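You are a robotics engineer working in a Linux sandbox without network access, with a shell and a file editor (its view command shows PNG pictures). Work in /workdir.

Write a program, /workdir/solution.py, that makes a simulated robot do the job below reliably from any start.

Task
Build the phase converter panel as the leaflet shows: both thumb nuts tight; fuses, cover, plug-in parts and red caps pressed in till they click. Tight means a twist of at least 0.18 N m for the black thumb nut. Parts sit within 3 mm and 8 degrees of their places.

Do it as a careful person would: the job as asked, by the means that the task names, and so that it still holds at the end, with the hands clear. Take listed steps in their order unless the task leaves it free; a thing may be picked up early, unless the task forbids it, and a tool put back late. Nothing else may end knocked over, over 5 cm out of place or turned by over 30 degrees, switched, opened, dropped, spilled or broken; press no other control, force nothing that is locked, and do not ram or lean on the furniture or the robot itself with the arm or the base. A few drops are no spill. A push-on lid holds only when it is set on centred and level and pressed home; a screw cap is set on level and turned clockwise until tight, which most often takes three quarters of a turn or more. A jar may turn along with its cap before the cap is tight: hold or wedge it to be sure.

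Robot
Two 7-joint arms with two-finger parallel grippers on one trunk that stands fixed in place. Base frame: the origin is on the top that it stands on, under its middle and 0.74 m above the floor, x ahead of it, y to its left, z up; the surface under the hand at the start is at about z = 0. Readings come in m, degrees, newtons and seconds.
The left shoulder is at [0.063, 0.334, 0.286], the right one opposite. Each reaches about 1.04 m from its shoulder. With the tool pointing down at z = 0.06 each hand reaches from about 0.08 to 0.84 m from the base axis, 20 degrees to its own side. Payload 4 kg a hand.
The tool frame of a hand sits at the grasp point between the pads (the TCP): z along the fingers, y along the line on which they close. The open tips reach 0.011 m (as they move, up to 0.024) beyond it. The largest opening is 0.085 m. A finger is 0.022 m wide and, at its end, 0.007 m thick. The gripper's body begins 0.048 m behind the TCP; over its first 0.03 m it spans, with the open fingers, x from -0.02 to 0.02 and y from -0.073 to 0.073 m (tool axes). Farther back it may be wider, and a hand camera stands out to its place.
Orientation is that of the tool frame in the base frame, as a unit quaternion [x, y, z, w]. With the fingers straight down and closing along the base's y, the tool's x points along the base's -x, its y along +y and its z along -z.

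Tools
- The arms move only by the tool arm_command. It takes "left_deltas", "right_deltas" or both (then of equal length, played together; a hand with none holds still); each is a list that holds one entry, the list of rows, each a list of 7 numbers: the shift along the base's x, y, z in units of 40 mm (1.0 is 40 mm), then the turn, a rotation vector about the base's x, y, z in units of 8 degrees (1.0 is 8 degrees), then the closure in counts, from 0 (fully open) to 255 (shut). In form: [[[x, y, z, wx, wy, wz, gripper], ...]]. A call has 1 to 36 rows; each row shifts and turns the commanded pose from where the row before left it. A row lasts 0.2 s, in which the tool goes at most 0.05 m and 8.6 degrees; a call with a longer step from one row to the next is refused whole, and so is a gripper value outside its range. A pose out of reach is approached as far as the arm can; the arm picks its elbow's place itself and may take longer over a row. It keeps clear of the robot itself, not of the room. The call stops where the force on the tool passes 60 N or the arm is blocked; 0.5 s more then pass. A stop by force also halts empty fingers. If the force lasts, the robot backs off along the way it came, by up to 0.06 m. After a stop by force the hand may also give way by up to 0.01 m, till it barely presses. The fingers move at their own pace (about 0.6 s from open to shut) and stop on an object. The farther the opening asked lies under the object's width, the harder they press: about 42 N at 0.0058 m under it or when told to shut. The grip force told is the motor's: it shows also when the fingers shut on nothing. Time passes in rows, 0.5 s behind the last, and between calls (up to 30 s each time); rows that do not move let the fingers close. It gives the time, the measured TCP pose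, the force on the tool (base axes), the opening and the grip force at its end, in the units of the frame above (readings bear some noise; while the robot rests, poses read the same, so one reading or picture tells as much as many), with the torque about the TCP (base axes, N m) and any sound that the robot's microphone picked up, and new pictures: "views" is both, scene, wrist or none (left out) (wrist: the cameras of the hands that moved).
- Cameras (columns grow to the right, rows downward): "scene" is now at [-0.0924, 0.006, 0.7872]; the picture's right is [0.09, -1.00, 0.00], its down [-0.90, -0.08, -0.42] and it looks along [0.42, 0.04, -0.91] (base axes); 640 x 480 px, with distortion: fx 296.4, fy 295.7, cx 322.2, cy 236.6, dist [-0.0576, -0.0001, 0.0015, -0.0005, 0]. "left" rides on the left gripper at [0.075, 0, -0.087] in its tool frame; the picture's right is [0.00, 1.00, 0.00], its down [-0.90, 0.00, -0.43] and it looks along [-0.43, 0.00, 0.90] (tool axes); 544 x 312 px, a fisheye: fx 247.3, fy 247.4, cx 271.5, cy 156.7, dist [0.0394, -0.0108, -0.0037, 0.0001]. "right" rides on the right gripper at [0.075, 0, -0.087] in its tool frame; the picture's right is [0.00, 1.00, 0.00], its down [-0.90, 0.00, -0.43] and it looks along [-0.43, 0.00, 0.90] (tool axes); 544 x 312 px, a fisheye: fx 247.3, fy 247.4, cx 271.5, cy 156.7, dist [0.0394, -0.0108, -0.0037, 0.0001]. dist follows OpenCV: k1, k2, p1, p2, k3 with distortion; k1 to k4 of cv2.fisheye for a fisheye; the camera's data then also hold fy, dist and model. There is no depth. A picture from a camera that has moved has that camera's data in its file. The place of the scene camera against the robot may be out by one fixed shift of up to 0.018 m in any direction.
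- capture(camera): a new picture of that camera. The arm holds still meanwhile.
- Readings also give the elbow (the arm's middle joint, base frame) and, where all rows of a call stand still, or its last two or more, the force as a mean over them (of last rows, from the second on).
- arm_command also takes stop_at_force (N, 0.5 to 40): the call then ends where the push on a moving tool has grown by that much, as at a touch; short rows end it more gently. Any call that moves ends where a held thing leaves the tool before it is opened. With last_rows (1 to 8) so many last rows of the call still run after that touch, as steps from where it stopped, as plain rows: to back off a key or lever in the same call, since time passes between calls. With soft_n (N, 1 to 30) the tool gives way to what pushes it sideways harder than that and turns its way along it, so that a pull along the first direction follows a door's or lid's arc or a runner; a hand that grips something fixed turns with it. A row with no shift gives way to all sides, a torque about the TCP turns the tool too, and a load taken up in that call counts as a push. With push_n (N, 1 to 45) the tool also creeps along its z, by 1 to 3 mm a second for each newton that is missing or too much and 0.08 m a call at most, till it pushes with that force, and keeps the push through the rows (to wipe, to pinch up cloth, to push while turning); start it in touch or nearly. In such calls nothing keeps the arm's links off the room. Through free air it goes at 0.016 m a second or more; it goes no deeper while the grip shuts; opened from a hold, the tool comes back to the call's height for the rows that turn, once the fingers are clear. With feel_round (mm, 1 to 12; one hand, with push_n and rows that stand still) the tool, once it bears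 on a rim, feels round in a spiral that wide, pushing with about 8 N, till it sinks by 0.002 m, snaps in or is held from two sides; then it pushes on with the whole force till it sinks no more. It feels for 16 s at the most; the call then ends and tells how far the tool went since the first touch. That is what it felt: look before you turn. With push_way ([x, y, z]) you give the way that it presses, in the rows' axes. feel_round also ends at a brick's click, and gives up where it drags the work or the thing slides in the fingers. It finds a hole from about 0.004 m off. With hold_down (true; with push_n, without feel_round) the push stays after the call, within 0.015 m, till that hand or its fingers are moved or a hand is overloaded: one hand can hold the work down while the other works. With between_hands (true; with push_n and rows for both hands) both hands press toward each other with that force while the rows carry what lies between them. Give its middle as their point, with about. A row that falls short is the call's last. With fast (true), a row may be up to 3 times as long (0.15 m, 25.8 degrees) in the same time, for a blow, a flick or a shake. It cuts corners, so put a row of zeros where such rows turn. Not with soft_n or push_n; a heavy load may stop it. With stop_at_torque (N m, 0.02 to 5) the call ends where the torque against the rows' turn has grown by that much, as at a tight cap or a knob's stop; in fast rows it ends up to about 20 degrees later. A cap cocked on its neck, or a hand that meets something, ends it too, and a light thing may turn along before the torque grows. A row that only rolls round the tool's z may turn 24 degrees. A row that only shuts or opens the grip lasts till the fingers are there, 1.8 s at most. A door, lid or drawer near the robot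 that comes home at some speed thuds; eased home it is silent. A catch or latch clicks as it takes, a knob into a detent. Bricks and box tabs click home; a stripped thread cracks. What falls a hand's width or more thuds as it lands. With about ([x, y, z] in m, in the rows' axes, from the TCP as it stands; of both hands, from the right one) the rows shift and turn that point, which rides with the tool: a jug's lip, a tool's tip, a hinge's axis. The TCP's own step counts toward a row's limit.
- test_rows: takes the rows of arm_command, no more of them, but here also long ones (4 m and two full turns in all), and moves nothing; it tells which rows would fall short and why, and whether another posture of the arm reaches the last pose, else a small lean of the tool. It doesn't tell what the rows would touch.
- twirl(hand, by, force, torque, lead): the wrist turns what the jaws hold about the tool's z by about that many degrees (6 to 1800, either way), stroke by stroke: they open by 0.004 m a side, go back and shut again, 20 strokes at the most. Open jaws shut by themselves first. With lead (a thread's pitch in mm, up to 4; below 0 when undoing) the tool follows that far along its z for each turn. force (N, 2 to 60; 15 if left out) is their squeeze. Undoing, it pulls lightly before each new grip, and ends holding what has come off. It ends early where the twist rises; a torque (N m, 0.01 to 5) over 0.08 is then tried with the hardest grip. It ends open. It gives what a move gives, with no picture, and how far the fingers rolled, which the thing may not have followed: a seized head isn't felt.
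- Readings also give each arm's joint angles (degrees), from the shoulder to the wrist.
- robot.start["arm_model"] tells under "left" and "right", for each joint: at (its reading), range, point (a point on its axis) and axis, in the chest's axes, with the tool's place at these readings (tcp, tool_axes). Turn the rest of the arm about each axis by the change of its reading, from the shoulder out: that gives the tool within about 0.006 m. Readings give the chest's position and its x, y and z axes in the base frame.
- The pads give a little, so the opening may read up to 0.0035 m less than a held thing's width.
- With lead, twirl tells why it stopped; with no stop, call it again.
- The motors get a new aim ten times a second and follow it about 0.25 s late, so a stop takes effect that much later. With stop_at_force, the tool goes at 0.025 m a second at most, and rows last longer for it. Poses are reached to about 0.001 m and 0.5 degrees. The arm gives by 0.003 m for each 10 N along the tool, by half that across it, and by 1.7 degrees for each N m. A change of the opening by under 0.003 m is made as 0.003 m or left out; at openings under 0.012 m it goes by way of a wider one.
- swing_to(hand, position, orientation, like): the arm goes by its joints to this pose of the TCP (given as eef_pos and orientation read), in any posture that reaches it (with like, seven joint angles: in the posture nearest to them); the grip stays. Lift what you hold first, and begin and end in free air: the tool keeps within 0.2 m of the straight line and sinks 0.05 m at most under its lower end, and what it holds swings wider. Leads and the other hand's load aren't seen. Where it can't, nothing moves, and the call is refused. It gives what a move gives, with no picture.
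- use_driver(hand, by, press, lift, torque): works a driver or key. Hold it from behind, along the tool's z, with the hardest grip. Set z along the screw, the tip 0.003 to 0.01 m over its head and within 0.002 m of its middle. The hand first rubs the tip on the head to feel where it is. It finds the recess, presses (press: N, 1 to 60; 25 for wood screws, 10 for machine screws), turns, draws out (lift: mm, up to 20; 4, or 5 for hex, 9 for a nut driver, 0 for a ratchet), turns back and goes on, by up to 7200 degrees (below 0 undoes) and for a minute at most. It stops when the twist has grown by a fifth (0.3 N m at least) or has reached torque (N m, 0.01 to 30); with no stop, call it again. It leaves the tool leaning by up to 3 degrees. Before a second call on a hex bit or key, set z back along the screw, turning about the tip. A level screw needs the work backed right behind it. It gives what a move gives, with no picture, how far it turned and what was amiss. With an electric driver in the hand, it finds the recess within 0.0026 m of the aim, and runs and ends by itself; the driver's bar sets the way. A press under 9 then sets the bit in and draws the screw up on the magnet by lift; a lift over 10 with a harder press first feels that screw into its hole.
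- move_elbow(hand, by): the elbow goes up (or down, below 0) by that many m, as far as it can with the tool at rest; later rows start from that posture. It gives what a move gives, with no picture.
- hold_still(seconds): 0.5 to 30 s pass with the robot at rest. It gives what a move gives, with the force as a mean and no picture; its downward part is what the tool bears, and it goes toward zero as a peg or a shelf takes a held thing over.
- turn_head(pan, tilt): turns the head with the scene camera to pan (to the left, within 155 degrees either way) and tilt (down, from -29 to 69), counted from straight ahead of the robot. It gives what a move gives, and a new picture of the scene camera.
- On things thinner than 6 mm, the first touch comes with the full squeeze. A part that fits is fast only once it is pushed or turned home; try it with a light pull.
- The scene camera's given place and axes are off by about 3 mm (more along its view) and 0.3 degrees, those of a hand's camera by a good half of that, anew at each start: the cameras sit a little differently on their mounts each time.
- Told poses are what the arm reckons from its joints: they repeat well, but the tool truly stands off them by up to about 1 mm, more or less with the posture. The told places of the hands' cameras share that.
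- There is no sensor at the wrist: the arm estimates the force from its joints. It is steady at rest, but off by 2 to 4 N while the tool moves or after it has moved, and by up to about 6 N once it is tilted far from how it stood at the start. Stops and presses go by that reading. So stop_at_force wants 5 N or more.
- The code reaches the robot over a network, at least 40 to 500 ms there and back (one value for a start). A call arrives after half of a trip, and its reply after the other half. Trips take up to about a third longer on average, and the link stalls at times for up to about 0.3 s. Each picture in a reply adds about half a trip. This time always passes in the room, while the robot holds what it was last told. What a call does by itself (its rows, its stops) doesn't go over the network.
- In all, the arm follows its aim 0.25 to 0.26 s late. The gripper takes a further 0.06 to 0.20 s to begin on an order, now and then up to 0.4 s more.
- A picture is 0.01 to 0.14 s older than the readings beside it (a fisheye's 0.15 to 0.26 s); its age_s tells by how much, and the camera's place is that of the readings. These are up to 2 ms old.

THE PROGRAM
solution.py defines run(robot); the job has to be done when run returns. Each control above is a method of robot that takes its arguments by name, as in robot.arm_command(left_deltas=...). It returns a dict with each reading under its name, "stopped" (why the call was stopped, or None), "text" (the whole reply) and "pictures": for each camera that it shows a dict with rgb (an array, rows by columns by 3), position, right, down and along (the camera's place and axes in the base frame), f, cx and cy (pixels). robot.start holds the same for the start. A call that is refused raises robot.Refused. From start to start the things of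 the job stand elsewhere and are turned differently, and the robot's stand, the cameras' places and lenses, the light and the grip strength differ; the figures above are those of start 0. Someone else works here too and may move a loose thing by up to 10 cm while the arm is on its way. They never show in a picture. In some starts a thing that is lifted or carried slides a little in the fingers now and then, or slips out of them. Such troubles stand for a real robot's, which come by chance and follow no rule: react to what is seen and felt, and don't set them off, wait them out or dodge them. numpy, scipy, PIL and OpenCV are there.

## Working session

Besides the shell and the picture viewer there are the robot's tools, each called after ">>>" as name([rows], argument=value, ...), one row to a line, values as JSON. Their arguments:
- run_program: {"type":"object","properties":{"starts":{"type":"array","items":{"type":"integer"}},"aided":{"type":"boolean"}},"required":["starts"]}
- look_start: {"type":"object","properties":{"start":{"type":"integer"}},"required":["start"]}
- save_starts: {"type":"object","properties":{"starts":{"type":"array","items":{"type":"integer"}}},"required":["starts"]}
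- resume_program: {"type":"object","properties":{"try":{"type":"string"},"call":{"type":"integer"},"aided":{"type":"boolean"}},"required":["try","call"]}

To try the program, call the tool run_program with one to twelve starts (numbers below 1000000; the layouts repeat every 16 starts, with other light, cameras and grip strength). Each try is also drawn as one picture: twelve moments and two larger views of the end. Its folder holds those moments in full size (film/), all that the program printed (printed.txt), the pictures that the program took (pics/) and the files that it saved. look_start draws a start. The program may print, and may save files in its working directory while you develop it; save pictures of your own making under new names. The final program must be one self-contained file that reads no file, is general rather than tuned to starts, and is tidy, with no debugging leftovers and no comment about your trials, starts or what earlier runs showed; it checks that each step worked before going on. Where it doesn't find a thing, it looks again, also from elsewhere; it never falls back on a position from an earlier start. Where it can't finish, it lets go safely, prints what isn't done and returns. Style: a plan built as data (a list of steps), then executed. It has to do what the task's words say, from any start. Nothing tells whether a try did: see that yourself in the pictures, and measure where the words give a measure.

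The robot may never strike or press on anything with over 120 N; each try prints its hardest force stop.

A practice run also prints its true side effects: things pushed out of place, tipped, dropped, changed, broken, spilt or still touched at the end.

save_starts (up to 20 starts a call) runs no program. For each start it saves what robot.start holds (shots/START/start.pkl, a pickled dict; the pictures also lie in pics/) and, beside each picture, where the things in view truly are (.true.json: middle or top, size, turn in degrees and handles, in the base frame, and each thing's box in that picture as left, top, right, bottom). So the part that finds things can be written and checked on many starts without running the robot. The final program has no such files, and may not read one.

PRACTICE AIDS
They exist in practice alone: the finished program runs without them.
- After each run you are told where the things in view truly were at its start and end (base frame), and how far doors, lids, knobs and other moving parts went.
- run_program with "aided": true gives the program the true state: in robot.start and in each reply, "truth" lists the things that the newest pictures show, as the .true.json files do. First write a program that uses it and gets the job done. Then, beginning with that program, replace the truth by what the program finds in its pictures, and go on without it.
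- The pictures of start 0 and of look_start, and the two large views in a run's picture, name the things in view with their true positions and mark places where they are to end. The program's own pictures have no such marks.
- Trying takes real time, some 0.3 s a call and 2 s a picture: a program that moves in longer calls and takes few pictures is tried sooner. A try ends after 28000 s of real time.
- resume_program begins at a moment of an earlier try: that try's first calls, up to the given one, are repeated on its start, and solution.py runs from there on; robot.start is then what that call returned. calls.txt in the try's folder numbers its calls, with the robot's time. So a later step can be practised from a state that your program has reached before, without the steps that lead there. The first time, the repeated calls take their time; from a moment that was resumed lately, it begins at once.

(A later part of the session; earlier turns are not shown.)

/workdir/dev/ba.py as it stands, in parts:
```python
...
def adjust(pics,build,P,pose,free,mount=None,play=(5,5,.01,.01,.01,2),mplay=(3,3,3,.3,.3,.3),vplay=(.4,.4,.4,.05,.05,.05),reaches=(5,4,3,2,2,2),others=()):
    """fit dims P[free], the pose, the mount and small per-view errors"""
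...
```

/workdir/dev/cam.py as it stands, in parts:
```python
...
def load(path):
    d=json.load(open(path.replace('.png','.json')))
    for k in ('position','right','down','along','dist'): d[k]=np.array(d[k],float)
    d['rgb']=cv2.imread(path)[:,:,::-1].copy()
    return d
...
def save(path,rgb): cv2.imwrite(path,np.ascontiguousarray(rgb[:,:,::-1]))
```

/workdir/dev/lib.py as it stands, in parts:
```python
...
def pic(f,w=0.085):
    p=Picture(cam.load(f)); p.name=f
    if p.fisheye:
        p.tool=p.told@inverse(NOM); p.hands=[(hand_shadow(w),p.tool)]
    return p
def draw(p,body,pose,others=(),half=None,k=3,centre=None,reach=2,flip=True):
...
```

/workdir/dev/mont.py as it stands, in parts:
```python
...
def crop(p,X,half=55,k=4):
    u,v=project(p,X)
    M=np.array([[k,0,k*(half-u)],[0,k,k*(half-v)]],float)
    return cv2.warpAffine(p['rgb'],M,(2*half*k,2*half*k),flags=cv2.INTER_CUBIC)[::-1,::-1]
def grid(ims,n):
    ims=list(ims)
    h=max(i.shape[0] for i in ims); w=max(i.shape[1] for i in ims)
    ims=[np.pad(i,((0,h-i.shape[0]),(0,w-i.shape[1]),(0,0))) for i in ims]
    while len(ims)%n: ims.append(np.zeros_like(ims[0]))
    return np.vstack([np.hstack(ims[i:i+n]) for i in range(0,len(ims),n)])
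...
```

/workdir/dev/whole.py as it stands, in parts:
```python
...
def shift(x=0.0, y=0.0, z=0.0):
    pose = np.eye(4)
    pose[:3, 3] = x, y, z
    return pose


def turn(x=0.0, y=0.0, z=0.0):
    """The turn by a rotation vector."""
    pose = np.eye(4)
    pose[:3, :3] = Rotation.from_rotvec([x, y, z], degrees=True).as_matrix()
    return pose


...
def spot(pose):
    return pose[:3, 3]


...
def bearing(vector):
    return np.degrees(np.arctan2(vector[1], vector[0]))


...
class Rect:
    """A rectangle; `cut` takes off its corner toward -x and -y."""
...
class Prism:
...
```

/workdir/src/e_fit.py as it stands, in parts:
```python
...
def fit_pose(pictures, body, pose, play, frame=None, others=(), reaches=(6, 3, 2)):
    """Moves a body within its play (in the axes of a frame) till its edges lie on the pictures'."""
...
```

```bash
cd /workdir; cat src/c_solids.py src/d_models.py src/e_fit.py
```

```text
# ---------------------------------------------------------------------------------------------
# Solids.  A body is a list of prisms along its z axis; their measures are written in mm.
# ---------------------------------------------------------------------------------------------

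COLOURS = {
    "bench": (128, 130, 126), "plate": (140, 144, 156), "black": (48, 48, 50),
    "gold": (200, 150, 55), "red": (195, 50, 45), "green": (55, 150, 65), "blue": (40, 85, 165),
    "cream": (215, 202, 180), "yellow": (200, 155, 30), "brown": (160, 95, 75),
    "amber": (125, 62, 18), "orange": (225, 115, 45), "steel": (150, 150, 152),
    "unknown": (np.nan, np.nan, np.nan),
}


class Circle:
    def __init__(self, radius, x=0.0, y=0.0):
        self.radius, self.centre = radius * MM, np.array([x, y]) * MM

    def span(self, origin, rays):
        """Where flat rays enter and leave the outline, and its outward normals there."""
        start = origin - self.centre
        square = np.maximum(np.sum(rays * rays, axis=1), 1e-12)
        middle = -(rays @ start) / square
        half2 = middle ** 2 - (start @ start - self.radius ** 2) / square
        half = np.where(half2 > 0, np.sqrt(np.abs(half2)), -1e3)
        enter, leave = middle - half, middle + half
        return enter, leave, unit(start + rays * enter[:, None]), unit(start + rays * leave[:, None])

    def rim(self, step):
        """Points along the outline and its direction there."""
        angles = np.linspace(0, 2 * np.pi, max(12, int(2 * np.pi * self.radius / step)), False)
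        out = np.column_stack([np.cos(angles), np.sin(angles)])
        return self.centre + self.radius * out, out[:, ::-1] * [-1, 1]

    def corners(self, eye):
        """The points at which upright edges show from the eye."""
        toward = eye - self.centre
        if length(toward) <= self.radius:
            return np.zeros((0, 2))
        angles = np.arctan2(*toward[::-1]) + np.arccos(self.radius / length(toward)) * np.array([1, -1])
        return self.centre + self.radius * np.column_stack([np.cos(angles), np.sin(angles)])


class Rect:
    """A rectangle; `cut` takes off its corner toward -x and -y."""

    def __init__(self, width, depth, x=0.0, y=0.0, cut=0.0):
        a, b = width / 2, depth / 2
        first = [(-a, cut - b), (cut - a, -b)] if cut else [(-a, -b)]
        self.centre = np.array([x, y]) * MM
        self.points = np.array(first + [(a, -b), (a, b), (-a, b)]) * MM + self.centre
        self.sides = np.roll(self.points, -1, axis=0) - self.points
        self.normals = unit(self.sides[:, ::-1] * [1, -1])

    def span(self, origin, rays):
        rate = rays @ self.normals.T
        rate[np.abs(rate) < 1e-12] = 1e-12
        reach = np.sum((self.points - origin) * self.normals, axis=1) / rate
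        enters, leaves = np.where(rate < 0, reach, -1e3), np.where(rate > 0, reach, 1e3)
        return (enters.max(axis=1), leaves.min(axis=1),
                self.normals[enters.argmax(axis=1)], self.normals[leaves.argmin(axis=1)])

    def rim(self, step):
        counts = np.maximum(1, np.round(length(self.sides) / step)).astype(int)
        side = np.repeat(np.arange(len(counts)), counts)
        share = np.concatenate([(np.arange(n) + 0.5) / n for n in counts])
        return self.points[side] + self.sides[side] * share[:, None], unit(self.sides)[side]

    def corners(self, _eye):
        return self.points


class Prism:
    def __init__(self, outline, low, high, colour, holes=()):
        self.outline, self.holes, self.colour = outline, holes, colour
        self.low, self.high = low * MM, high * MM
        self.middle = np.append(outline.centre, (self.low + self.high) / 2)
        widest = length(outline.rim(0.002)[0] - outline.centre).max() + 0.002
        self.reach = np.hypot(widest, (self.high - self.low) / 2)

    def hit(self, origin, rays):
        """How far each ray goes to meet the prism (inf if it misses), and the normal there."""
        climb = np.where(np.abs(rays[:, 2]) < 1e-9, 1e-9, rays[:, 2])
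        ends = (np.array([[self.low], [self.high]]) - origin[2]) / climb
        enter, leave, side, _ = self.outline.span(origin[:2], rays[:, :2])
        on_end = ends.min(axis=0) > enter
        enter, leave = np.maximum(enter, ends.min(axis=0)), np.minimum(leave, ends.max(axis=0))
        for hole in self.holes:
            first, last, _, wall = hole.span(origin[:2], rays[:, :2])
            through = (first <= enter) & (enter < last)
            enter, on_end = np.where(through, last, enter), on_end & ~through
            side = np.where(through[:, None], -wall, side)
        normals = np.column_stack([side * ~on_end[:, None], -np.sign(climb) * on_end])
        return np.where((enter < leave) & (enter > 0), enter, np.inf), normals

    def edges(self, eye, step):
        """Points on the prism's edges as the eye sees them, and the edges' directions."""
        points, ways = [], []
        count = max(1, round((self.high - self.low) / step))
        heights = self.low + (np.arange(count) + 0.5) / count * (self.high - self.low)
        for outline in (self.outline, *self.holes):
            rim, along = outline.rim(step)
            for height in (self.low, self.high) if self.high - self.low > MM / 2 else (self.high,):
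                points.append(np.column_stack([rim, np.full(len(rim), height)]))
                ways.append(np.column_stack([along, np.zeros(len(rim))]))
            for corner in outline.corners(eye[:2]) if count > 1 else ():
                points.append(np.column_stack([np.tile(corner, (count, 1)), heights]))
                ways.append(np.tile(UP, (count, 1)))
        return np.concatenate(points), np.concatenate(ways)

    def surface(self, step):
        """Points all over the prism's outside."""
        rim = self.outline.rim(step)[0]
        heights = np.linspace(self.low, self.high, 2 + int((self.high - self.low) / step))
        points = [np.column_stack([rim, np.full(len(rim), height)]) for height in heights]
        spokes = rim - self.outline.centre
        for share in np.arange(0, 1, step / length(spokes).min()) if not self.holes else ():
            ring = self.outline.centre + share * spokes[::int(1 / max(share, 0.1))]
            points += [np.column_stack([ring, np.full(len(ring), height)])
                       for height in (self.low, self.high)]
        return np.concatenate(points)


def cast(scene, origin, rays):
    """What rays meet in a scene of (body, pose) pairs.

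    Gives each ray's depth, the colour to expect there and the number of the body (-1: none).
    """
    depth = np.full(len(rays), np.inf)
    colour = np.tile(np.array(COLOURS["bench"], float), (len(rays), 1))
    owner = np.full(len(rays), -1)
    for number, (body, pose) in enumerate(scene):
        eye, ways = carry(inverse(pose), origin), rays @ pose[:3, :3]
        for prism in body:
            toward = prism.middle - eye
            near = np.flatnonzero(toward @ toward - (ways @ toward) ** 2 < prism.reach ** 2)
            if not len(near):
                continue
            reach, normals = prism.hit(eye, ways[near])
            closer = reach < depth[near]
            near = near[closer]
            shade = 0.6 + 0.4 * np.clip(normals[closer] @ pose[2, :3], 0, 1)
            depth[near], owner[near] = reach[closer], number
            colour[near] = shade[:, None] * COLOURS[prism.colour]
    return depth, colour, owner


def tip_reach(width):
    """How far the fingers' tips lie beyond the TCP at an opening."""
    return np.sqrt(0.0575 ** 2 - (width / 2 - 0.0055) ** 2) - 0.033


def hand_shadow(width):
    """The fingers as they hide things from the hand's own camera, drawn a little large."""
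    half, tip = width / 2 / MM, tip_reach(width) / MM
    body = [Prism(Rect(42, 90), -110, -46, "unknown")]
    for side in (-1, 1):
        body += [Prism(Rect(25, 10, 0, side * (half + 3.8)), tip - 42, tip + 1.5, "unknown"),
                 Prism(Rect(19, 8, 0, side * (half + 11)), tip - 42, tip - 3, "unknown"),
                 Prism(Rect(34, 36, 0, side * (half + 16)), tip - 62, tip - 37, "unknown"),
                 Prism(Rect(42, 70, 0, side * 42), -110, tip - 54, "unknown")]
    return body


# ---------------------------------------------------------------------------------------------
# Fitting a body's edges to pictures
# ---------------------------------------------------------------------------------------------

class Edges:
    """The edges of a body that should show in a picture, with the change of colour across each."""

    def __init__(self, picture, body, pose, others=()):
        eye = spot(picture.pose)
        step = max(3 * picture.scale_at(spot(pose)), 1.5 * MM)
        found = [prism.edges(carry(inverse(pose), eye), step) for prism in body]
        shiny = np.repeat([prism.colour == "steel" for prism in body], [len(p) for p, _ in found])
        self.picture = picture
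        self.points, self.ways = (np.concatenate(column) for column in zip(*found))
        pixels, across = self.lay(pose)
        keep = np.flatnonzero(picture.shows(pixels, 4))
        pixels, across = pixels[keep], across[keep]
        sight = carry(pose, self.points[keep]) - eye
        rays = [unit(sight), picture.rays(pixels + 1.3 * across), picture.rays(pixels - 1.3 * across)]
        depth, colour, _ = cast([(body, pose), *others, *picture.hands], eye, np.concatenate(rays))
        _, ahead, behind = np.split(colour, 3)
        contrast = np.nan_to_num(ahead - behind)
        seen = (depth[:len(keep)] > length(sight) - 0.8 * MM) & (length(contrast) > 25)
        keep = keep[seen]
        self.points, self.ways, self.shiny = self.points[keep], self.ways[keep], shiny[keep]
        self.contrast = contrast[seen]

    def lay(self, pose):
        """Each edge point's pixel, and the direction across the edge there."""
        pixels = self.picture.project(carry(pose, self.points))
        along = self.picture.project(carry(pose, self.points + 0.1 * MM * self.ways)) - pixels
        return pixels, unit(along)[:, ::-1] * [1, -1]

    def search(self, pose, reach):
        """Looks across each edge for its change of colour, up to `reach` pixels away."""
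        pixels, across = self.lay(pose)
        offsets = np.arange(-reach - 1, reach + 1.01, 0.5)
        line = pixels[:, None] + offsets[:, None] * across[:, None]
        along = (across[:, ::-1] * [1, -1])[:, None]
        profile = sum(sample(self.picture.light, line + k * along) for k in (-1, 0, 1)) / 3
        gain = 128 / GAMMA / np.maximum(profile.mean(axis=(1, 2)), 0.02) ** (1 - 1 / GAMMA)
        slope = (profile[:, 2:] - profile[:, :-2]) * gain[:, None, None]
        answer = np.einsum("nkc,nc->nk", slope, unit(self.contrast))
        answer[self.shiny] = length(slope[self.shiny])
        before, peak, after = answer[:, :-2], answer[:, 1:-1], answer[:, 2:]
        nearness = 1 - 0.5 * (offsets[2:-2] / reach) ** 2
        merit = np.where((peak >= before) & (peak > after), peak * nearness, 0)
        best = np.arange(len(pixels)), merit.argmax(axis=1)
        bend = np.minimum(before[best] - 2 * peak[best] + after[best], -1e-6)
        offset = offsets[2:-2][best[1]] + np.clip((before[best] - after[best]) / (4 * bend), -0.5, 0.5)
        self.across, self.aim = across, pixels + offset[:, None] * across
        self.weight = np.clip((merit[best] - 4) / 14, 0, 1) * np.where(self.shiny, 0.4, 1)

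    def misses(self, pose):
        """How many pixels each edge lies off, and how that changes as the point shifts."""
        points = carry(pose, self.points)
        pixels = self.picture.project(points)
        moved = self.picture.project(points[:, None] + 1e-5 * np.eye(3)) - pixels[:, None]
        rate = np.einsum("nkc,nc->nk", moved, self.across) / 1e-5
        return np.sum((self.aim - pixels) * self.across, axis=1), rate, points


def twist_rates(rate, points, frame):
    """How the misses change with a twist of the points in the axes of a frame."""
    axes = frame[:3, :3]
    return np.hstack([rate @ axes, np.cross(points - spot(frame), rate) @ axes])


def trust(miss, limit):
    return np.clip(1 - (miss / limit) ** 2, 0, 1) ** 2


def stiffness(play):
    """The weights that hold a twist within its play (three times mm, three times degrees)."""
    return 1 / (np.maximum(play, 1e-3) * np.repeat([MM, np.pi / 180], 3)) ** 2


@dataclass
class Fit:
    pose: np.ndarray
    score: float  # the share of the expected edges that were found in their places
    count: int


def fit_pose(pictures, body, pose, play, frame=None, others=(), reaches=(6, 3, 2)):
    """Moves a body within its play (in the axes of a frame) till its edges lie on the pictures'."""
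    frame = shift(*spot(pose)) if frame is None else frame
    hold, twist, now, views = stiffness(play), np.zeros(6), pose, []
    for stage, reach in enumerate(reaches):
        if stage == 0 or reaches[stage - 1] > 3:
            views = [Edges(picture, body, now, others) for picture in pictures]
            views = [view for view in views if len(view.points) > 3]
        if not views:
            return Fit(now, 0.0, 0)
        for view in views:
            view.search(now, reach)
        for limit in np.array([2.0, 1.2, 0.8]) * reach:
            normal, pull = np.diag(hold), -hold * twist
            for view in views:
                miss, rate, points = view.misses(now)
                rates = twist_rates(rate, points, frame)
                weighted = rates.T * view.weight * trust(miss, limit)
                normal, pull = normal + weighted @ rates, pull + weighted @ miss
            twist = twist + np.linalg.solve(normal, pull)
            now = twisted(pose, twist, frame)
    due = np.concatenate([np.minimum(length(view.contrast), 90) * np.where(view.shiny, 0.2, 1)
                          for view in views])
    met = np.concatenate([(view.weight > 0.1) * trust(view.misses(now)[0], 2.0) for view in views])
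    return Fit(now, float(due @ met / due.sum()), len(due))
```

```bash
cd /workdir; cat dev/lib.py dev/ba.py dev/chas.py dev/ex.py dev/mont.py
```

```text
import glob, os, sys, json, pickle
os.environ['OMP_NUM_THREADS']=os.environ['OPENBLAS_NUM_THREADS']='1'
_src=''.join(open(f).read() for f in sorted(glob.glob('/workdir/src/*.py')))
if not os.path.exists('/workdir/dev/whole.py') or open('/workdir/dev/whole.py').read()!=_src:
    open('/workdir/dev/whole.tmp%d'%os.getpid(),'w').write(_src); os.replace('/workdir/dev/whole.tmp%d'%os.getpid(),'/workdir/dev/whole.py')
sys.dont_write_bytecode=True
from whole import *
import cam, mont
from mont import grid, save
NOM=np.eye(4); NOM[:3,:3]=Rotation.from_matrix(np.array([[0,1,0],[-0.902,0,-0.4317],[-0.4317,0,0.902]]).T).as_matrix(); NOM[:3,3]=[0.0745,0,-0.0875]
def pic(f,w=0.085):
    p=Picture(cam.load(f)); p.name=f
    if p.fisheye:
        p.tool=p.told@inverse(NOM); p.hands=[(hand_shadow(w),p.tool)]
    return p
def draw(p,body,pose,others=(),half=None,k=3,centre=None,reach=2,flip=True):
    e=Edges(p,body,pose,others)
    if half is None: M=np.array([[k,0,(k-1)/2],[0,k,(k-1)/2]],float); size=tuple(int(v*k) for v in p.size)
    else:
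        u,v=p.project(spot(pose) if centre is None else centre); M=np.array([[k,0,k*(half-u)],[0,k,k*(half-v)]],float); size=(int(2*half*k),)*2
    im=cv2.warpAffine(p.rgb,M,size,flags=cv2.INTER_CUBIC).clip(0,255); im=(255*(im/255)**0.75).astype(np.uint8)
    if len(e.points):
        e.search(pose,reach); px=e.lay(pose)[0]; m=e.misses(pose)[0]
        for q,w,r in zip(px,e.weight,m):
            c=(0,255,0) if w>0.1 and abs(r)<0.7 else (255,255,0) if w>0.1 and abs(r)<1.5 else (255,0,255)
            cv2.circle(im,tuple(np.round((M@[*q,1])*8).astype(int)),9,c,-1,cv2.LINE_AA,3)
    return np.ascontiguousarray(im[::-1,::-1]) if p.fisheye and flip else im
from lib import *
from scipy.spatial import cKDTree
def adjust(pics,build,P,pose,free,mount=None,play=(5,5,.01,.01,.01,2),mplay=(3,3,3,.3,.3,.3),vplay=(.4,.4,.4,.05,.05,.05),reaches=(5,4,3,2,2,2),others=()):
    """fit dims P[free], the pose, the mount and small per-view errors"""
    P=dict(P); mount=np.eye(4) if mount is None else mount; nv=len(pics); nf=len(free)
    x=np.zeros(nf+12+6*nv); P0=dict(P); pose0=pose; m0=mount; frame=shift(*spot(pose))
    H0=np.concatenate([np.full(nf,1/3.**2),stiffness(np.array(play)),stiffness(np.array(mplay)),np.tile(stiffness(np.array(vplay)),nv)])
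    I=np.eye(4)
    def apply():
        nonlocal pose,mount
        for i,k in enumerate(free): P[k]=P0[k]+x[i]
        pose=twisted(pose0,x[nf:nf+6],frame); mount=m0@twisted(I,x[nf+6:nf+12],I)
        for j,p in enumerate(pics): p.pose=p.told@mount@twisted(I,x[nf+12+6*j:nf+18+6*j],I)
    apply()
    for reach in reaches:
        body=build(P); V=[]
        for j,p in enumerate(pics):
            e=Edges(p,body,pose,others)
            if len(e.points)<4: continue
            e.search(pose,reach); eye=carry(inverse(pose),spot(p.pose)); step=max(3*p.scale_at(spot(pose)),1.5*MM)
            allp=lambda b: np.concatenate([s.edges(eye,step)[0] for s in b])
            A=allp(body); idx=cKDTree(A).query(e.points)[1]; D=[]
            for k in free:
                for eps in (1e-4,-1e-4):
                    B=allp(build({**P,k:P[k]+eps}))
                    if len(B)==len(A): break
                D.append((B[idx]-A[idx])/eps if len(B)==len(A) else 0*A[idx])
            V.append((j,e,np.array(D).reshape(nf,len(idx),3),e.points.copy()))
        xf=x[:nf].copy()
        for it in range(3):
            H=np.diag(H0); g=-H0*x; rs=[]
            for j,e,D,pts in V:
                e.points=pts+np.einsum('k,knc->nc',x[:nf]-xf,D)
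                miss,rate,points=e.misses(pose); J=np.zeros((len(miss),len(x)))
                J[:,:nf]=np.einsum('knc,nc->nk',D@pose[:3,:3].T,rate)
                J[:,nf:nf+6]=twist_rates(rate,points,frame); J[:,nf+6:nf+12]=J[:,nf+12+6*j:nf+18+6*j]=-twist_rates(rate,points,e.picture.pose)
                w=e.weight*trust(miss,reach*(1.5,1,.7)[it]); H+=(J.T*w)@J; g+=(J.T*w)@miss; rs.append(miss[w>0.3])
            x+=np.linalg.solve(H,g); apply()
    sd=np.sqrt(np.diag(np.linalg.inv(H))); rs=np.concatenate(rs)
    print('n',len(rs),'rms',rs.std().round(3),'pose',(spot(pose)*1000).round(1),bearing(pose[:3,0]).round(2),'mount',(spot(mount)*1000).round(2),turn_between(I,mount).round(3))
    print({k:round(float(P[k]),2) for k in free}); print('sd',sd[:nf].round(2))
    v=x[nf+12:].reshape(-1,6); print('view sd',(v[:,:3].std(0)*1000).round(2),np.degrees(v[:,3:].std(0)).round(3))
    return P,pose,mount
from ba import *
def build(P):
    g=lambda k:P[k]
    b=[Prism(Rect(300,170),0,g('top'),'plate')]
    for i in (-1,0,1): b.append(Prism(Circle(g('ro'),g('rx')+i*g('rp'),g('ry')),g('top'),g('rt'),'black',[Circle(g('ri'),g('rx')+i*g('rp'),g('ry'))]))
    for n,w,d in (('c',44,54),('b',34,34),('g',20,40)):
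        x,y=g(n+'x'),g(n+'y')
        b.append(Prism(Rect(w+g('wall'),d+g('wall'),x,y),g('top'),g(n+'t'),'black',[Rect(w+g('gap'),d+g('gap'),x,y,cut=6)]))
        b.append(Prism(Rect(w+2,d+2,x,y),g('top'),g('floor'),'black'))
        for s in (-1,1): b.append(Prism(Rect(g(n+'sw'),g('sd'),x,y+s*g(n+'sy')),g('floor'),g('floor')+0.2,'gold'))
    b.append(Prism(Rect(g('fw'),g('fd'),g('fx'),g('fy')),g('top'),g('ft'),'black'))
    for i in (-1,0,1):
        for s in (-1,1):
            x=g('fx')+i*g('fp'); y=g('fy')+s*g('ky')
            b.append(Prism(Rect(g('kw'),g('kd'),x,y),g('ft'),g('kt'),'gold'))
            for t in (-1,1): b.append(Prism(Rect(g('jw'),g('kd'),x+t*g('jx'),y),g('kt'),g('jt'),'gold'))
            b.append(Prism(Rect(g('ew'),g('ed'),x,g('fy')+s*g('ey')),g('ft'),g('et'),'gold'))
    for s in (-1,1):
        b.append(Prism(Circle(g('pr'),s*g('px'),g('py')),g('top'),g('pt'),'steel'))
        b.append(Prism(Circle(g('sr'),s*g('px'),g('py')),g('pt'),112,'steel'))
    return b
P=dict(top=30,ro=24.2,ri=21.2,rx=0,rp=54,ry=48,rt=42,cx=-116,cy=-40,ct=41,bx=-50,by=-40,bt=41,wall=9.5,gap=1.6,floor=33,csw=22,csy=13.5,bsw=17,bsy=8.5,gsw=10,gsy=10,sd=4,
  gx=128,gy=-40,gt=41,fw=94,fd=64,fx=46,fy=-40,ft=34,fp=34,ky=20,kw=14,kd=11,kt=43,jw=2,jx=9,jt=54,ew=10,ed=3,ey=28,et=50,pr=6.3,px=106,py=48,pt=98,sr=3)

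if __name__=='__main__':
    pics=[pic(f) for f in sorted(glob.glob('../runs/007_start13/pics/*left.png'))[1:18]]
    pose=shift(0.315,0.2,0)@turn(z=-90)
    P,pose,mount=adjust(pics,build,P,pose,[],reaches=(6,4,3))
    P,pose,mount=adjust(pics,build,P,pose,list(P),mount,reaches=(4,3,2,2,2))
    pickle.dump((P,pose,mount),open('chas.pkl','wb'))
    save('../pics/a.png',grid([draw(pics[i],build(P),pose,k=1.7) for i in (13,10,5,14)],2))
import numpy as np, pickle
from scipy.spatial.transform import Rotation as Rot
def tool(yaw,tilt=0): return Rot.from_rotvec([0,0,yaw],degrees=True)*Rot.from_rotvec([0,-tilt,0],degrees=True)*Rot.from_quat([0,1,0,0])
class X:
    def __init__(s,robot):
        s.r=robot; s.st=dict(robot.start); s.T={}
        for t in s.st.get('truth',[]): s.T.setdefault(t['name'],[]).append(t)
    def show(s,hand,r,tag=''):
        s.st.update(r)
        print(tag,hand,r['time'],r['stopped'],r[hand+'_eef_pos'],r[hand+'_orientation'],r[hand+'_joint angles'],r[hand+'_width'],r[hand+'_wrist_force'],r[hand+'_grasp_force'])
        return r
    def go(s,hand,p,yaw,g=0,tilt=0,**kw):
        R=tool(yaw,tilt); st=s.st
        p0=np.array(st[hand+'_eef_pos']); R0=Rot.from_quat(st[hand+'_orientation'])
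        dp=np.array(p)-p0; dr=(R*R0.inv()).as_rotvec(degrees=True)
        n=int(max(1,np.ceil(np.linalg.norm(dp)/0.04),np.ceil(np.linalg.norm(dr)/8)))
        rows=[[*(dp/n/0.04),*(dr/n/8),g]]*n+[[0,0,0,0,0,0,g]]*2
        rows=[[float(x) for x in r] for r in rows]
        return s.show(hand,s.r.arm_command(**{hand+'_deltas':[rows]},**kw),'go')
    def swing(s,hand,p,yaw,tilt=0,like=None):
        kw={} if like is None else dict(like=like)
        try: return s.show(hand,s.r.swing_to(hand=hand,position=list(p),orientation=list(tool(yaw,tilt).as_quat()),**kw),'swing')
        except s.r.Refused as e: print('refused',e)
SIGN={'left':np.array([-1,1,1,1,1,1,1]),'right':np.array([1,1,-1,1,-1,1,-1])}
def natural(hand,p,R):
    S=np.array([0.06,0.33 if hand=='left' else -0.33,0.2858]); R=R.as_matrix(); W=np.array(p)-0.3095*R[:,2]
    d=np.linalg.norm(W-S); n=(W-S)/d; up=np.array([0,0,1.])-n*n[2]; up/=np.linalg.norm(up)
    a=(0.4208**2-0.3144**2+d*d)/(2*d); E=S+a*n+np.sqrt(max(0,0.4208**2-a*a))*up
    t1=np.arctan2(n[1],n[0]); e=np.array([np.cos(t1),np.sin(t1),0])
    t2=np.arctan2((E-S)@e,(E-S)[2]); t4=np.arctan2((W-E)@e,(W-E)[2])%(2*np.pi)-t2
    L=Rot.from_euler('ZY',[t1,t2+t4]).as_matrix().T@R@np.diag([-1,-1,1])
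    t5,t6,t7=Rot.from_matrix(L).as_euler('ZYZ')
    if abs(t5)>np.pi/2: t5,t6,t7=t5+np.pi,-t6,t7+np.pi
    q=np.degrees([t1,t2,0,t4,t5,t6,t7])*SIGN[hand]
    return [float(v) for v in np.clip((q+180)%360-180,-170,170)]
def orbit(x,hand,c,z,n=5,safe=0.2,tilt=0,back=0.0):
    """n views all round"""
    sh=0.33 if hand=='left' else -0.33
    az=np.degrees(np.arctan2(c[1]-sh,c[0]-0.06))
    ys=az-180+np.linspace(-150,150,n)
    q7=x.st[hand+'_joint angles'][6]
    if abs(natural(hand,[c[0],c[1],safe],tool(ys[0]))[6]-q7)>abs(natural(hand,[c[0],c[1],safe],tool(ys[-1]))[6]-q7): ys=ys[::-1]
    p=[c[0],c[1],max(safe,0.24)]
    x.swing(hand,p,ys[0],0,natural(hand,p,tool(ys[0])))
    for y in ys:
        d=-back*np.array([np.cos(np.radians(y)),np.sin(np.radians(y))])
        x.go(hand,[c[0],c[1],safe],y); x.go(hand,[c[0]+d[0],c[1]+d[1],z],y,0,tilt,views='wrist'); x.go(hand,[c[0],c[1],safe],y)
    x.go(hand,p,y)
from cam import *
def crop(p,X,half=55,k=4):
    u,v=project(p,X)
    M=np.array([[k,0,k*(half-u)],[0,k,k*(half-v)]],float)
    return cv2.warpAffine(p['rgb'],M,(2*half*k,2*half*k),flags=cv2.INTER_CUBIC)[::-1,::-1]
def grid(ims,n):
    ims=list(ims)
    h=max(i.shape[0] for i in ims); w=max(i.shape[1] for i in ims)
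    ims=[np.pad(i,((0,h-i.shape[0]),(0,w-i.shape[1]),(0,0))) for i in ims]
    while len(ims)%n: ims.append(np.zeros_like(ims[0]))
    return np.vstack([np.hstack(ims[i:i+n]) for i in range(0,len(ims),n)])
def ruled(p,o,ex,ey,w,h,res,step=0.01,lab=None):
    """plane picture with a grid; labels: coordinates (mm) along ex, ey from lab=(x0,y0,sx,sy)"""
    im=plane(p,o,ex,ey,w,h,res).copy()
    im=(255*(im/255.)**0.7).astype(np.uint8)
    x0,y0,sx,sy=lab or (0,0,1,1)
    ov=im.copy()
    for i in range(int(w/step)+1):
        x=int(round(i*step/res)); cv2.line(ov,(x,0),(x,9999),(0,255,255),1)
        if i%2==0: cv2.putText(im,'%d'%round(1000*(x0+sx*i*step)),(x+1,11),0,0.4,(255,255,0),1); cv2.putText(ov,'%d'%round(1000*(x0+sx*i*step)),(x+1,11),0,0.4,(255,255,0),1)
    for i in range(int(h/step)+1):
        y=int(round(i*step/res)); cv2.line(ov,(0,y),(9999,y),(0,255,255),1)
        if i%2==0:
            for I in (im,ov): cv2.putText(I,'%d'%round(1000*(y0+sy*i*step)),(1,y-2),0,0.4,(255,255,0),1)
    return cv2.addWeighted(im,0.75,ov,0.25,0)
```

View /workdir/start0/pics/000_scene.png

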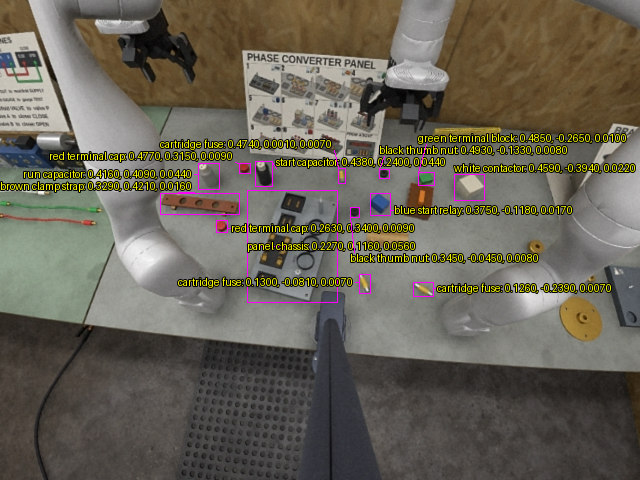

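```bash
cd /workdir/dev; cat cam.py; python - <<'E'
from lib import *
ims=[cv2.resize(cam.load(f'../shots/{i}/pics/000_scene.png')['rgb'],(480,360),interpolation=cv2.INTER_AREA) for i in range(16)]
for i,im in enumerate(ims): cv2.putText(im,str(i),(5,25),0,0.9,(255,255,0),2)
save('../pics/a.png',grid(ims,4))
E
cat ../shots/0/pics/000_scene.true.json | head -c 3000
```

```text
import numpy as np, cv2, json, pickle, glob
def load(path):
    d=json.load(open(path.replace('.png','.json')))
    for k in ('position','right','down','along','dist'): d[k]=np.array(d[k],float)
    d['rgb']=cv2.imread(path)[:,:,::-1].copy()
    return d
def axes(p):
    M=np.array([p['right'],p['down'],p['along']],float)
    u,_,vt=np.linalg.svd(M); return u@vt
def project(p,X):
    X=np.asarray(X,float); c=(X-p['position'])@axes(p).T
    d=p['dist']
    if p['model']=='fisheye':
        r=np.hypot(c[...,0],c[...,1])+1e-12; t=np.arctan2(r,c[...,2]); t2=t*t
        s=t*(1+t2*(d[0]+t2*(d[1]+t2*(d[2]+t2*d[3]))))/r
        x,y=c[...,0]*s,c[...,1]*s
    else:
        a,b=c[...,0]/c[...,2],c[...,1]/c[...,2]; r2=a*a+b*b
        k=1+r2*(d[0]+r2*(d[1]+r2*d[4]))
        x=a*k+2*d[2]*a*b+d[3]*(r2+2*a*a); y=b*k+d[2]*(r2+2*b*b)+2*d[3]*a*b
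    return np.stack([x*p['f']+p['cx'],y*p['fy']+p['cy']],-1)
def rays(p,uv):
    uv=np.asarray(uv,float); x=(uv[...,0]-p['cx'])/p['f']; y=(uv[...,1]-p['cy'])/p['fy']; d=p['dist']
    if p['model']=='fisheye':
        r=np.hypot(x,y)+1e-12; t=r.copy()
        for _ in range(12):
            t2=t*t; t=r/(1+t2*(d[0]+t2*(d[1]+t2*(d[2]+t2*d[3]))))
        c=np.stack([x/r*np.sin(t),y/r*np.sin(t),np.cos(t)],-1)
    else:
        a,b=x.copy(),y.copy()
        for _ in range(20):
            r2=a*a+b*b; k=1+r2*(d[0]+r2*(d[1]+r2*d[4]))
            a=(x-2*d[2]*a*b-d[3]*(r2+2*a*a))/k; b=(y-d[2]*(r2+2*b*b)-2*d[3]*a*b)/k
        c=np.stack([a,b,np.ones_like(a)],-1); c/=np.linalg.norm(c,axis=-1,keepdims=True)
    return c@axes(p)
def onz(p,uv,z=0):
    r=rays(p,uv); t=(z-p['position'][2])/r[...,2]
    return p['position']+r*t[...,None]
def plane(p,o,ex,ey,w,h,res):
    """picture of a plane: origin o top-left, ex to the right, ey downward"""
    u,v=np.meshgrid(np.arange(int(w/res))*res,np.arange(int(h/res))*res)
    X=np.asarray(o)+u[...,None]*np.asarray(ex)+v[...,None]*np.asarray(ey)
    m=project(p,X).astype(np.float32)
    return cv2.remap(p['rgb'],m[...,0],m[...,1],cv2.INTER_CUBIC)
def save(path,rgb): cv2.imwrite(path,np.ascontiguousarray(rgb[:,:,::-1]))
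{"time_s": 0.0, "things": [{"name": "panel chassis", "centre": [0.227, 0.116, 0.056], "size": [0.3, 0.17, 0.112], "yaw": 170.0, "tilt": 0, "foot_top_z": [0.0, 0.112], "box": [247, 190, 337, 302]}, {"name": "run capacitor", "centre": [0.416, 0.409, 0.044], "size": [0.04, 0.04, 0.087], "yaw": 158.0, "tilt": 0, "foot_top_z": [0.0, 0.087], "box": [198, 163, 219, 189]}, {"name": "start capacitor", "centre": [0.438, 0.24, 0.044], "size": [0.04, 0.04, 0.087], "yaw": 170.0, "tilt": 0, "foot_top_z": [0.0, 0.087], "box": [255, 161, 272, 186]}, {"name": "run capacitor", "centre": [0.193, 0.492, 0.044], "size": [0.04, 0.04, 0.087], "yaw": 58.0, "tilt": 0, "foot_top_z": [0.0, 0.087]}, {"name": "brown clamp strap", "centre": [0.329, 0.421, 0.016], "size": [0.236, 0.036, 0.008], "yaw": -93.0, "tilt": 0, "foot_top_z": [0.012, 0.02], "box": [160, 193, 239, 214]}, {"name": "red terminal cap", "centre": [0.263, 0.34, 0.009], "size": [0.03, 0.03, 0.017], "yaw": -121.0, "tilt": 0, "foot_top_z": [0.0, 0.017], "box": [216, 220, 227, 232]}, {"name": "red terminal cap", "centre": [0.477, 0.315, 0.009], "size": [0.03, 0.03, 0.017], "yaw": -150.0, "tilt": 0, "foot_top_z": [0.0, 0.017], "box": [239, 163, 250, 173]}, {"name": "red terminal cap", "centre": [0.341, 0.594, 0.009], "size": [0.03, 0.03, 0.017], "yaw": -172.0, "tilt": 0, "foot_top_z": [0.0, 0.017]}, {"name": "black thumb nut", "centre": [0.345, -0.045, 0.008], "size": [0.026, 0.025, 0.016], "yaw": 164.0, "tilt": 0, "foot_top_z": [0.0, 0.016], "box": [350, 207, 359, 217]}, {"name": "black thumb nut", "centre": [0.493, -0.133, 0.008], "size": [0.026, 0.025, 0.016], "yaw": -134.0, "tilt": 0, "foot_top_z": [0.0, 0.016], "box": [379, 169, 389, 178]}, {"name": "white contactor", "centre": [0.459, -0.394, 0.022], "size": [0.044, 0.054, 0.055], "yaw":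 39.0, "tilt": 90, "foot_top_z": [0.0, 0.044], "box": [454, 174, 484, 200]}, {"name": "blue start relay", "centre": [0.375, -0.118, 0.017], "size": [0.034, 0.034, 0.046], "yaw": -35.0, "tilt": 90, "foot_top_z": [0.0, 0.034], "box": [370, 193, 390, 215]}, {"name": "green terminal block", "centre": [0.485, -0.265, 0.01], "size": [0.02, 0.04, 0.028], "yaw": 127.0, "tilt": 90, "foot_top_z": [0.0, 0.02], "box": [418, 172, 434, 185]}, {"name": "cartridge fuse", "centre": [0.126, -0.239, 0.007], "size": [0.014, 0.051, 0.014], "yaw": 150.0, "tilt": 0, "foot_top_z": [0.0, 0.014], "box": [413, 282, 433, 296]}, {"name": "cartridge fuse", "centre": [0.13, -0.081, 0.007], "size": [0.014, 0.051, 0.014], "yaw": 116.0, "tilt": 0, "foot_top_z": [0.0, 0.014], "box": [359, 274, 370, 293]}, {"name": "cartridge fuse", "centre": [0.474, 0.001, 0.007], "size": [0.014, 0.051, 0.014], "yaw": -79.0, "tilt": 0, "foot_top_z": [0.0, 0.014], "box": [338, 168, 345, 183]}]}
```

View /workdir/pics/a.png

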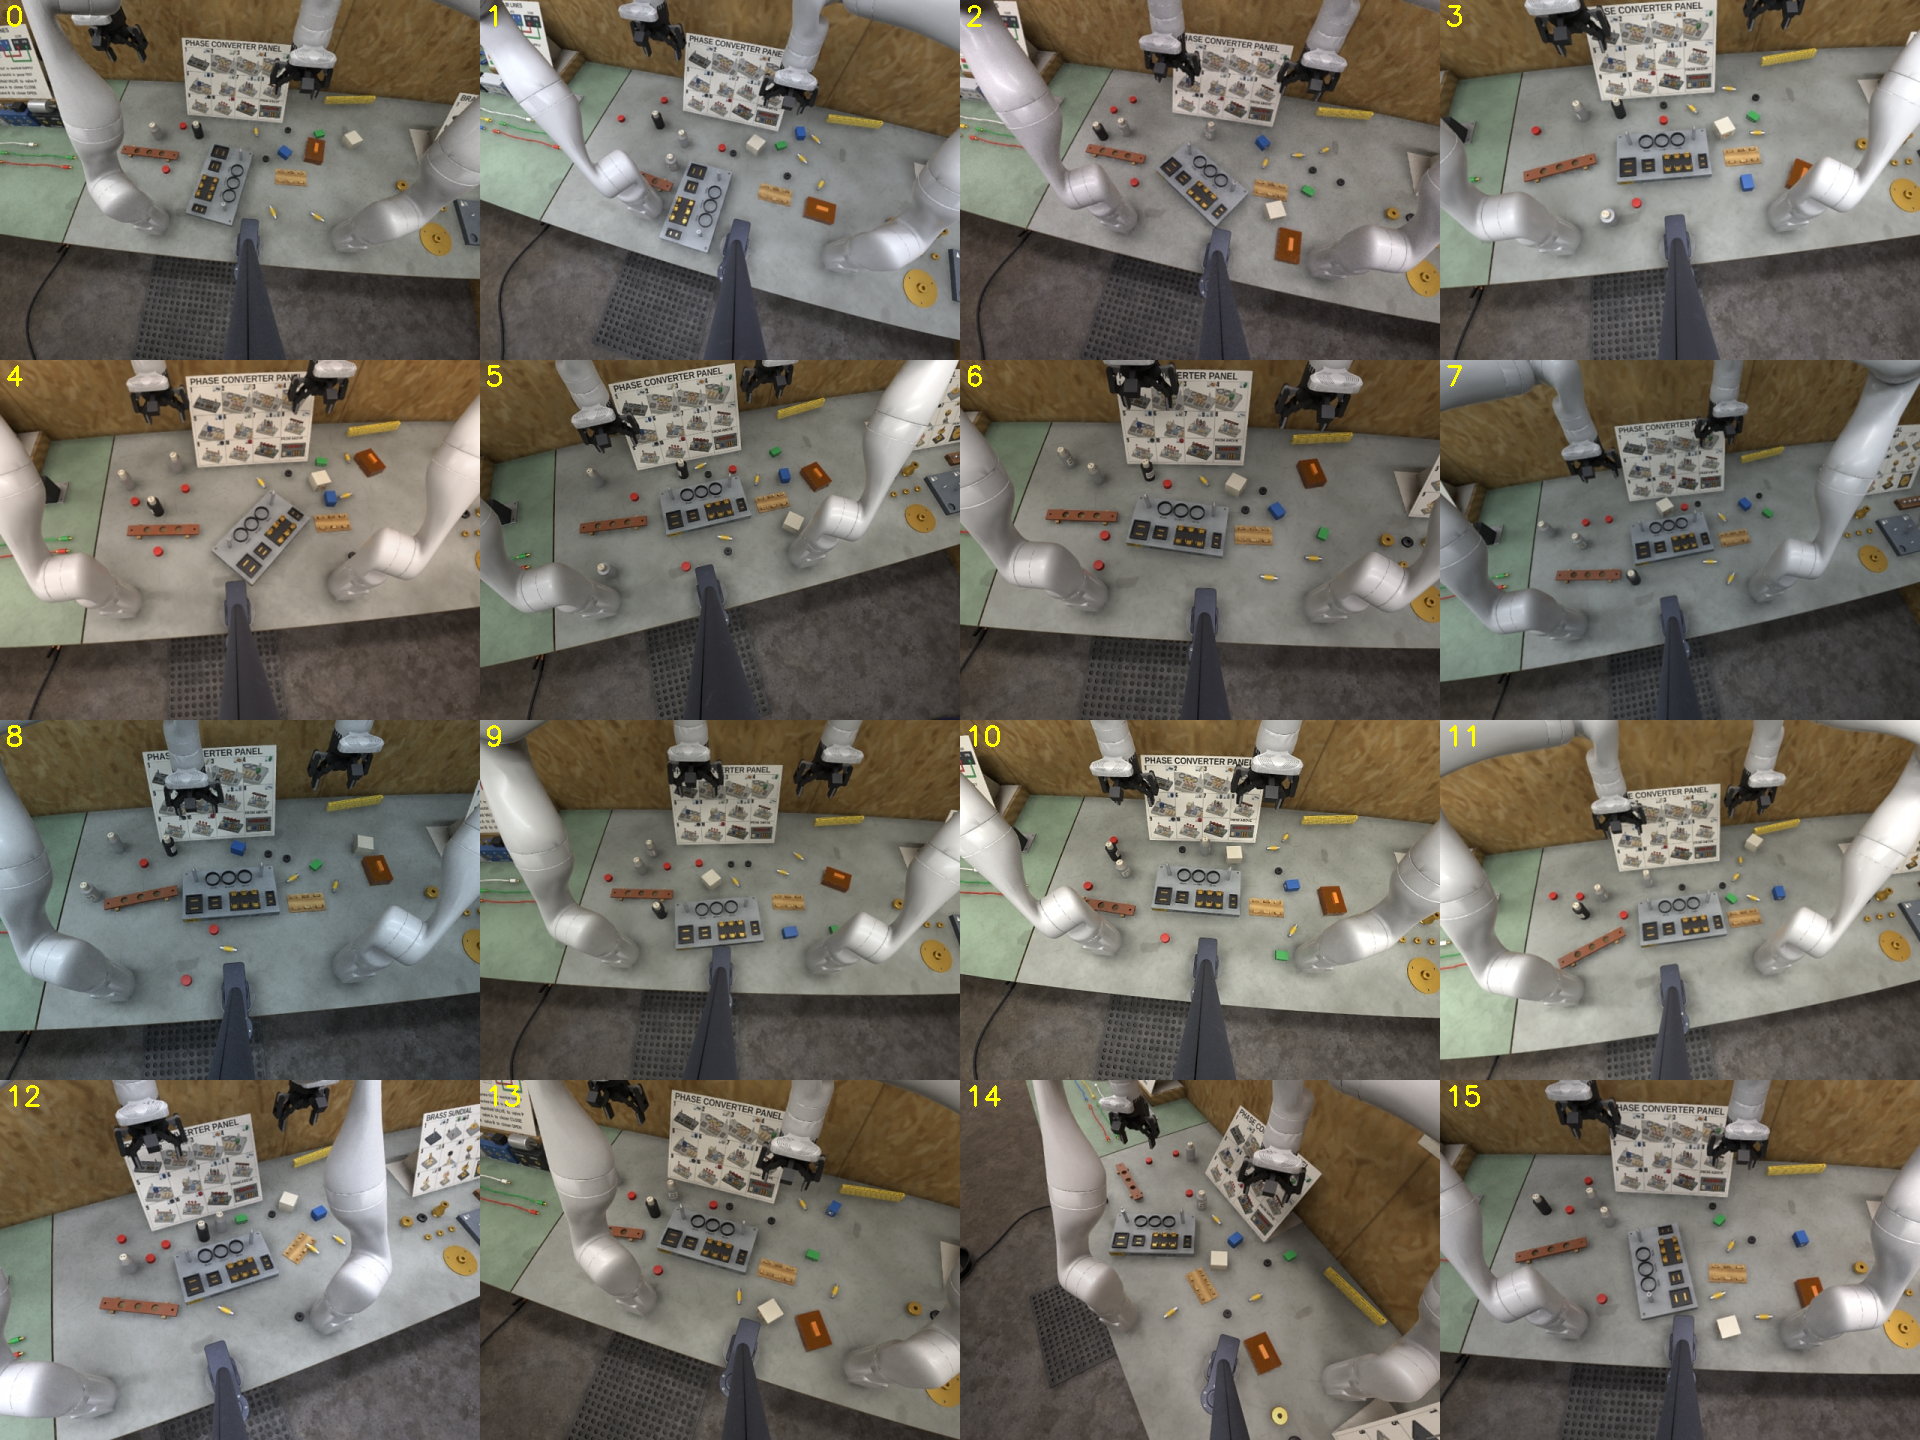

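```bash
cd /workdir/dev; python - <<'E'
from lib import *
fs=sorted(glob.glob('../runs/008_start0/pics/*right.png'))[1:10]
ims=[mont.crop(cam.load(f),np.array([0.385,-0.245,0.02]),half=110,k=2) for f in fs]
ims=[(255*(i/255.)**0.7).astype(np.uint8) for i in ims]
save('../pics/a.png',grid(ims,3))
E
```

```text
(no output)
```

View /workdir/pics/a.png

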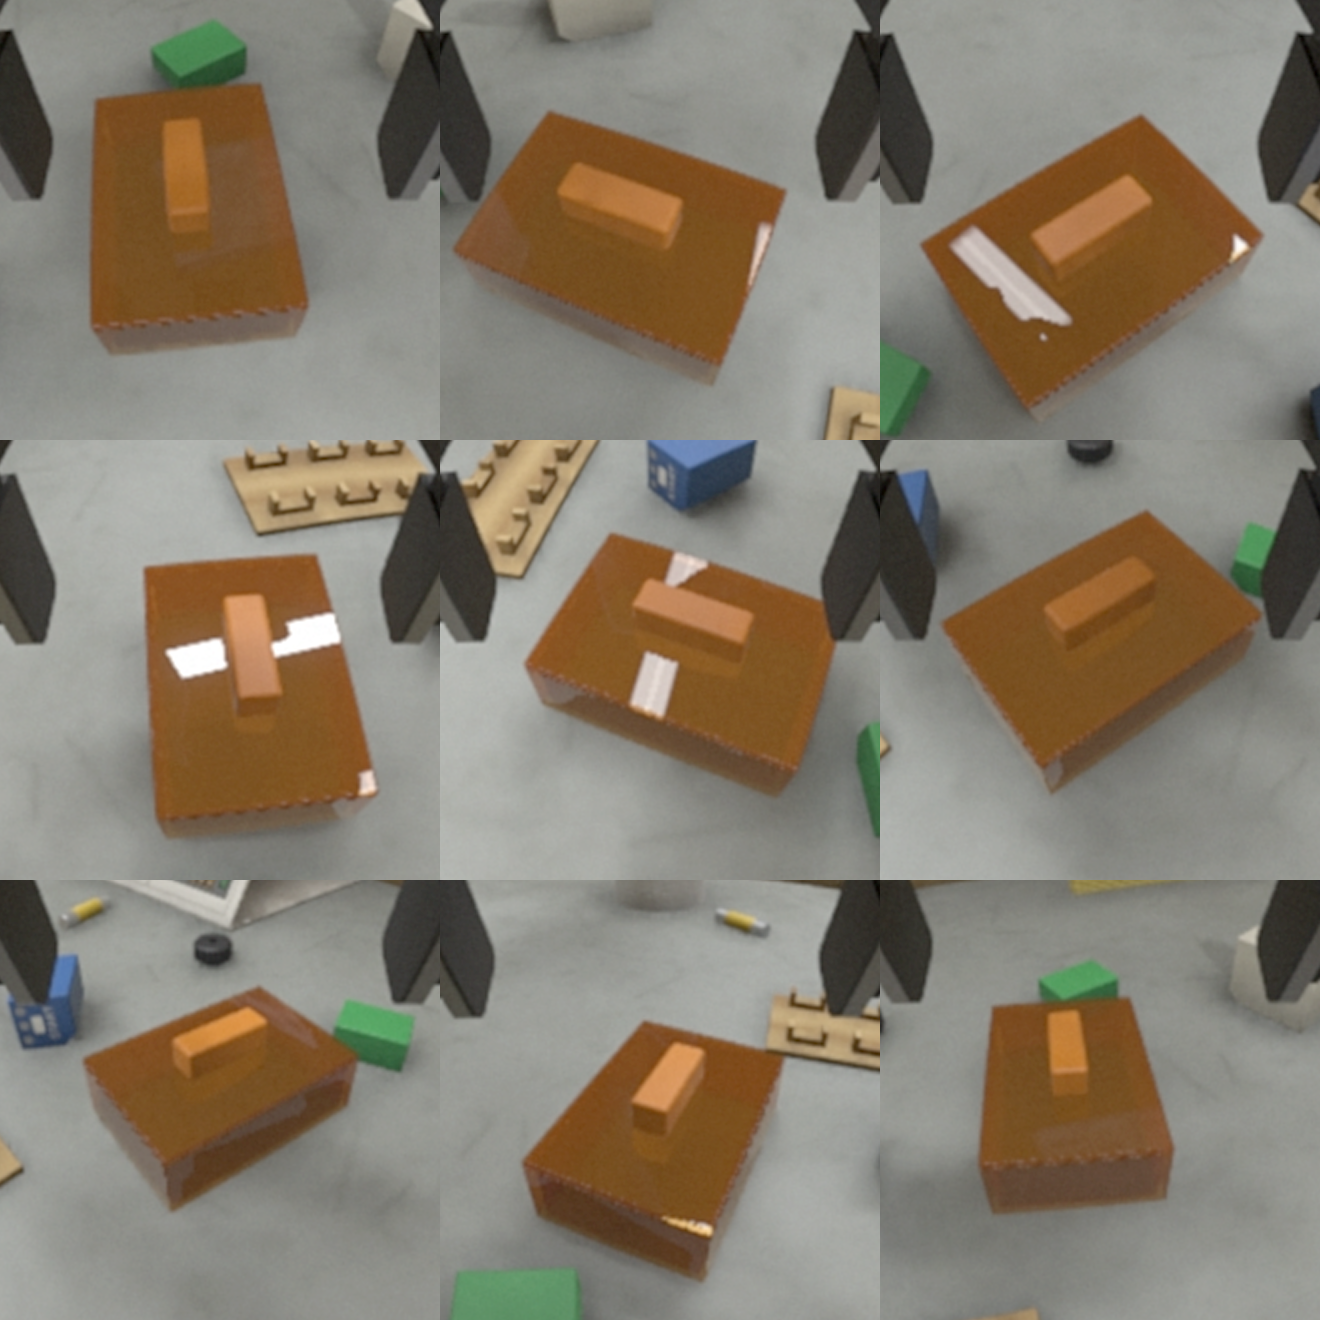

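```bash
cd /workdir/dev; cat > parts.py <<'E'
from ba import *
R=lambda run,h:[pic(f) for f in sorted(glob.glob(f'../runs/{run}/pics/*{h}.png'))]
def cover(P): return [Prism(Rect(P['w'],P['d']),0,P['h'],'amber'),Prism(Rect(P['hw'],P['hd']),P['h'],P['ht'],'orange')]
pics=R('008_start0','right')[1:10]
P=dict(w=98,d=68,h=32,hw=36,hd=12,ht=44)
best=None
for dx in (-4,0,4):
  for dy in (-4,0,4):
    for yaw in (-8,-4,0,4,8):
        f=fit_pose(pics,cover(P),shift(0.385+dx*MM,-0.245+dy*MM,0)@turn(z=yaw),(8,8,0,0,0,8),reaches=(10,6,4))
        if best is None or f.score>best.score: best=f
print(best.score,spot(best.pose),bearing(best.pose[:3,0]))
P,pose,mount=adjust(pics,cover,P,best.pose,list(P),reaches=(8,6,4,3,2,2))
P,pose,mount=adjust(pics,cover,P,pose,list(P),mount)
save('../pics/a.png',grid([draw(p,cover(P),pose,half=110,k=2) for p in pics],3))
pickle.dump(mount,open('m0r.pkl','wb'))
E
time python parts.py
```

```text
0.3610914977740073 [ 3.95460609e-01 -2.36648975e-01 -4.93317828e-08] -8.977725084893008
n 1682 rms 0.264 pose [ 396.1 -236.5    0. ] -8.9 mount [-1.26  0.8  -2.08] [-0.161  0.077 -0.151]
{'w': 100.67, 'd': 70.44, 'h': 32.94, 'hw': 38.84, 'hd': 12.93, 'ht': 46.61}
sd [0.71 0.49 0.28 0.34 0.14 0.36]
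view sd [0.46 0.48 0.2 ] [0.034 0.025 0.006]
n 1685 rms 0.265 pose [ 396.1 -236.4    0. ] -8.77 mount [-1.54  0.73 -3.36] [-0.183  0.153 -0.257]
{'w': 101.32, 'd': 70.88, 'h': 33.14, 'hw': 39.15, 'hd': 13.01, 'ht': 46.87}
sd [0.71 0.49 0.28 0.35 0.14 0.36]
view sd [0.46 0.46 0.21] [0.033 0.025 0.005]
real	0m5.245s
user	0m5.108s
sys	0m0.090s
```

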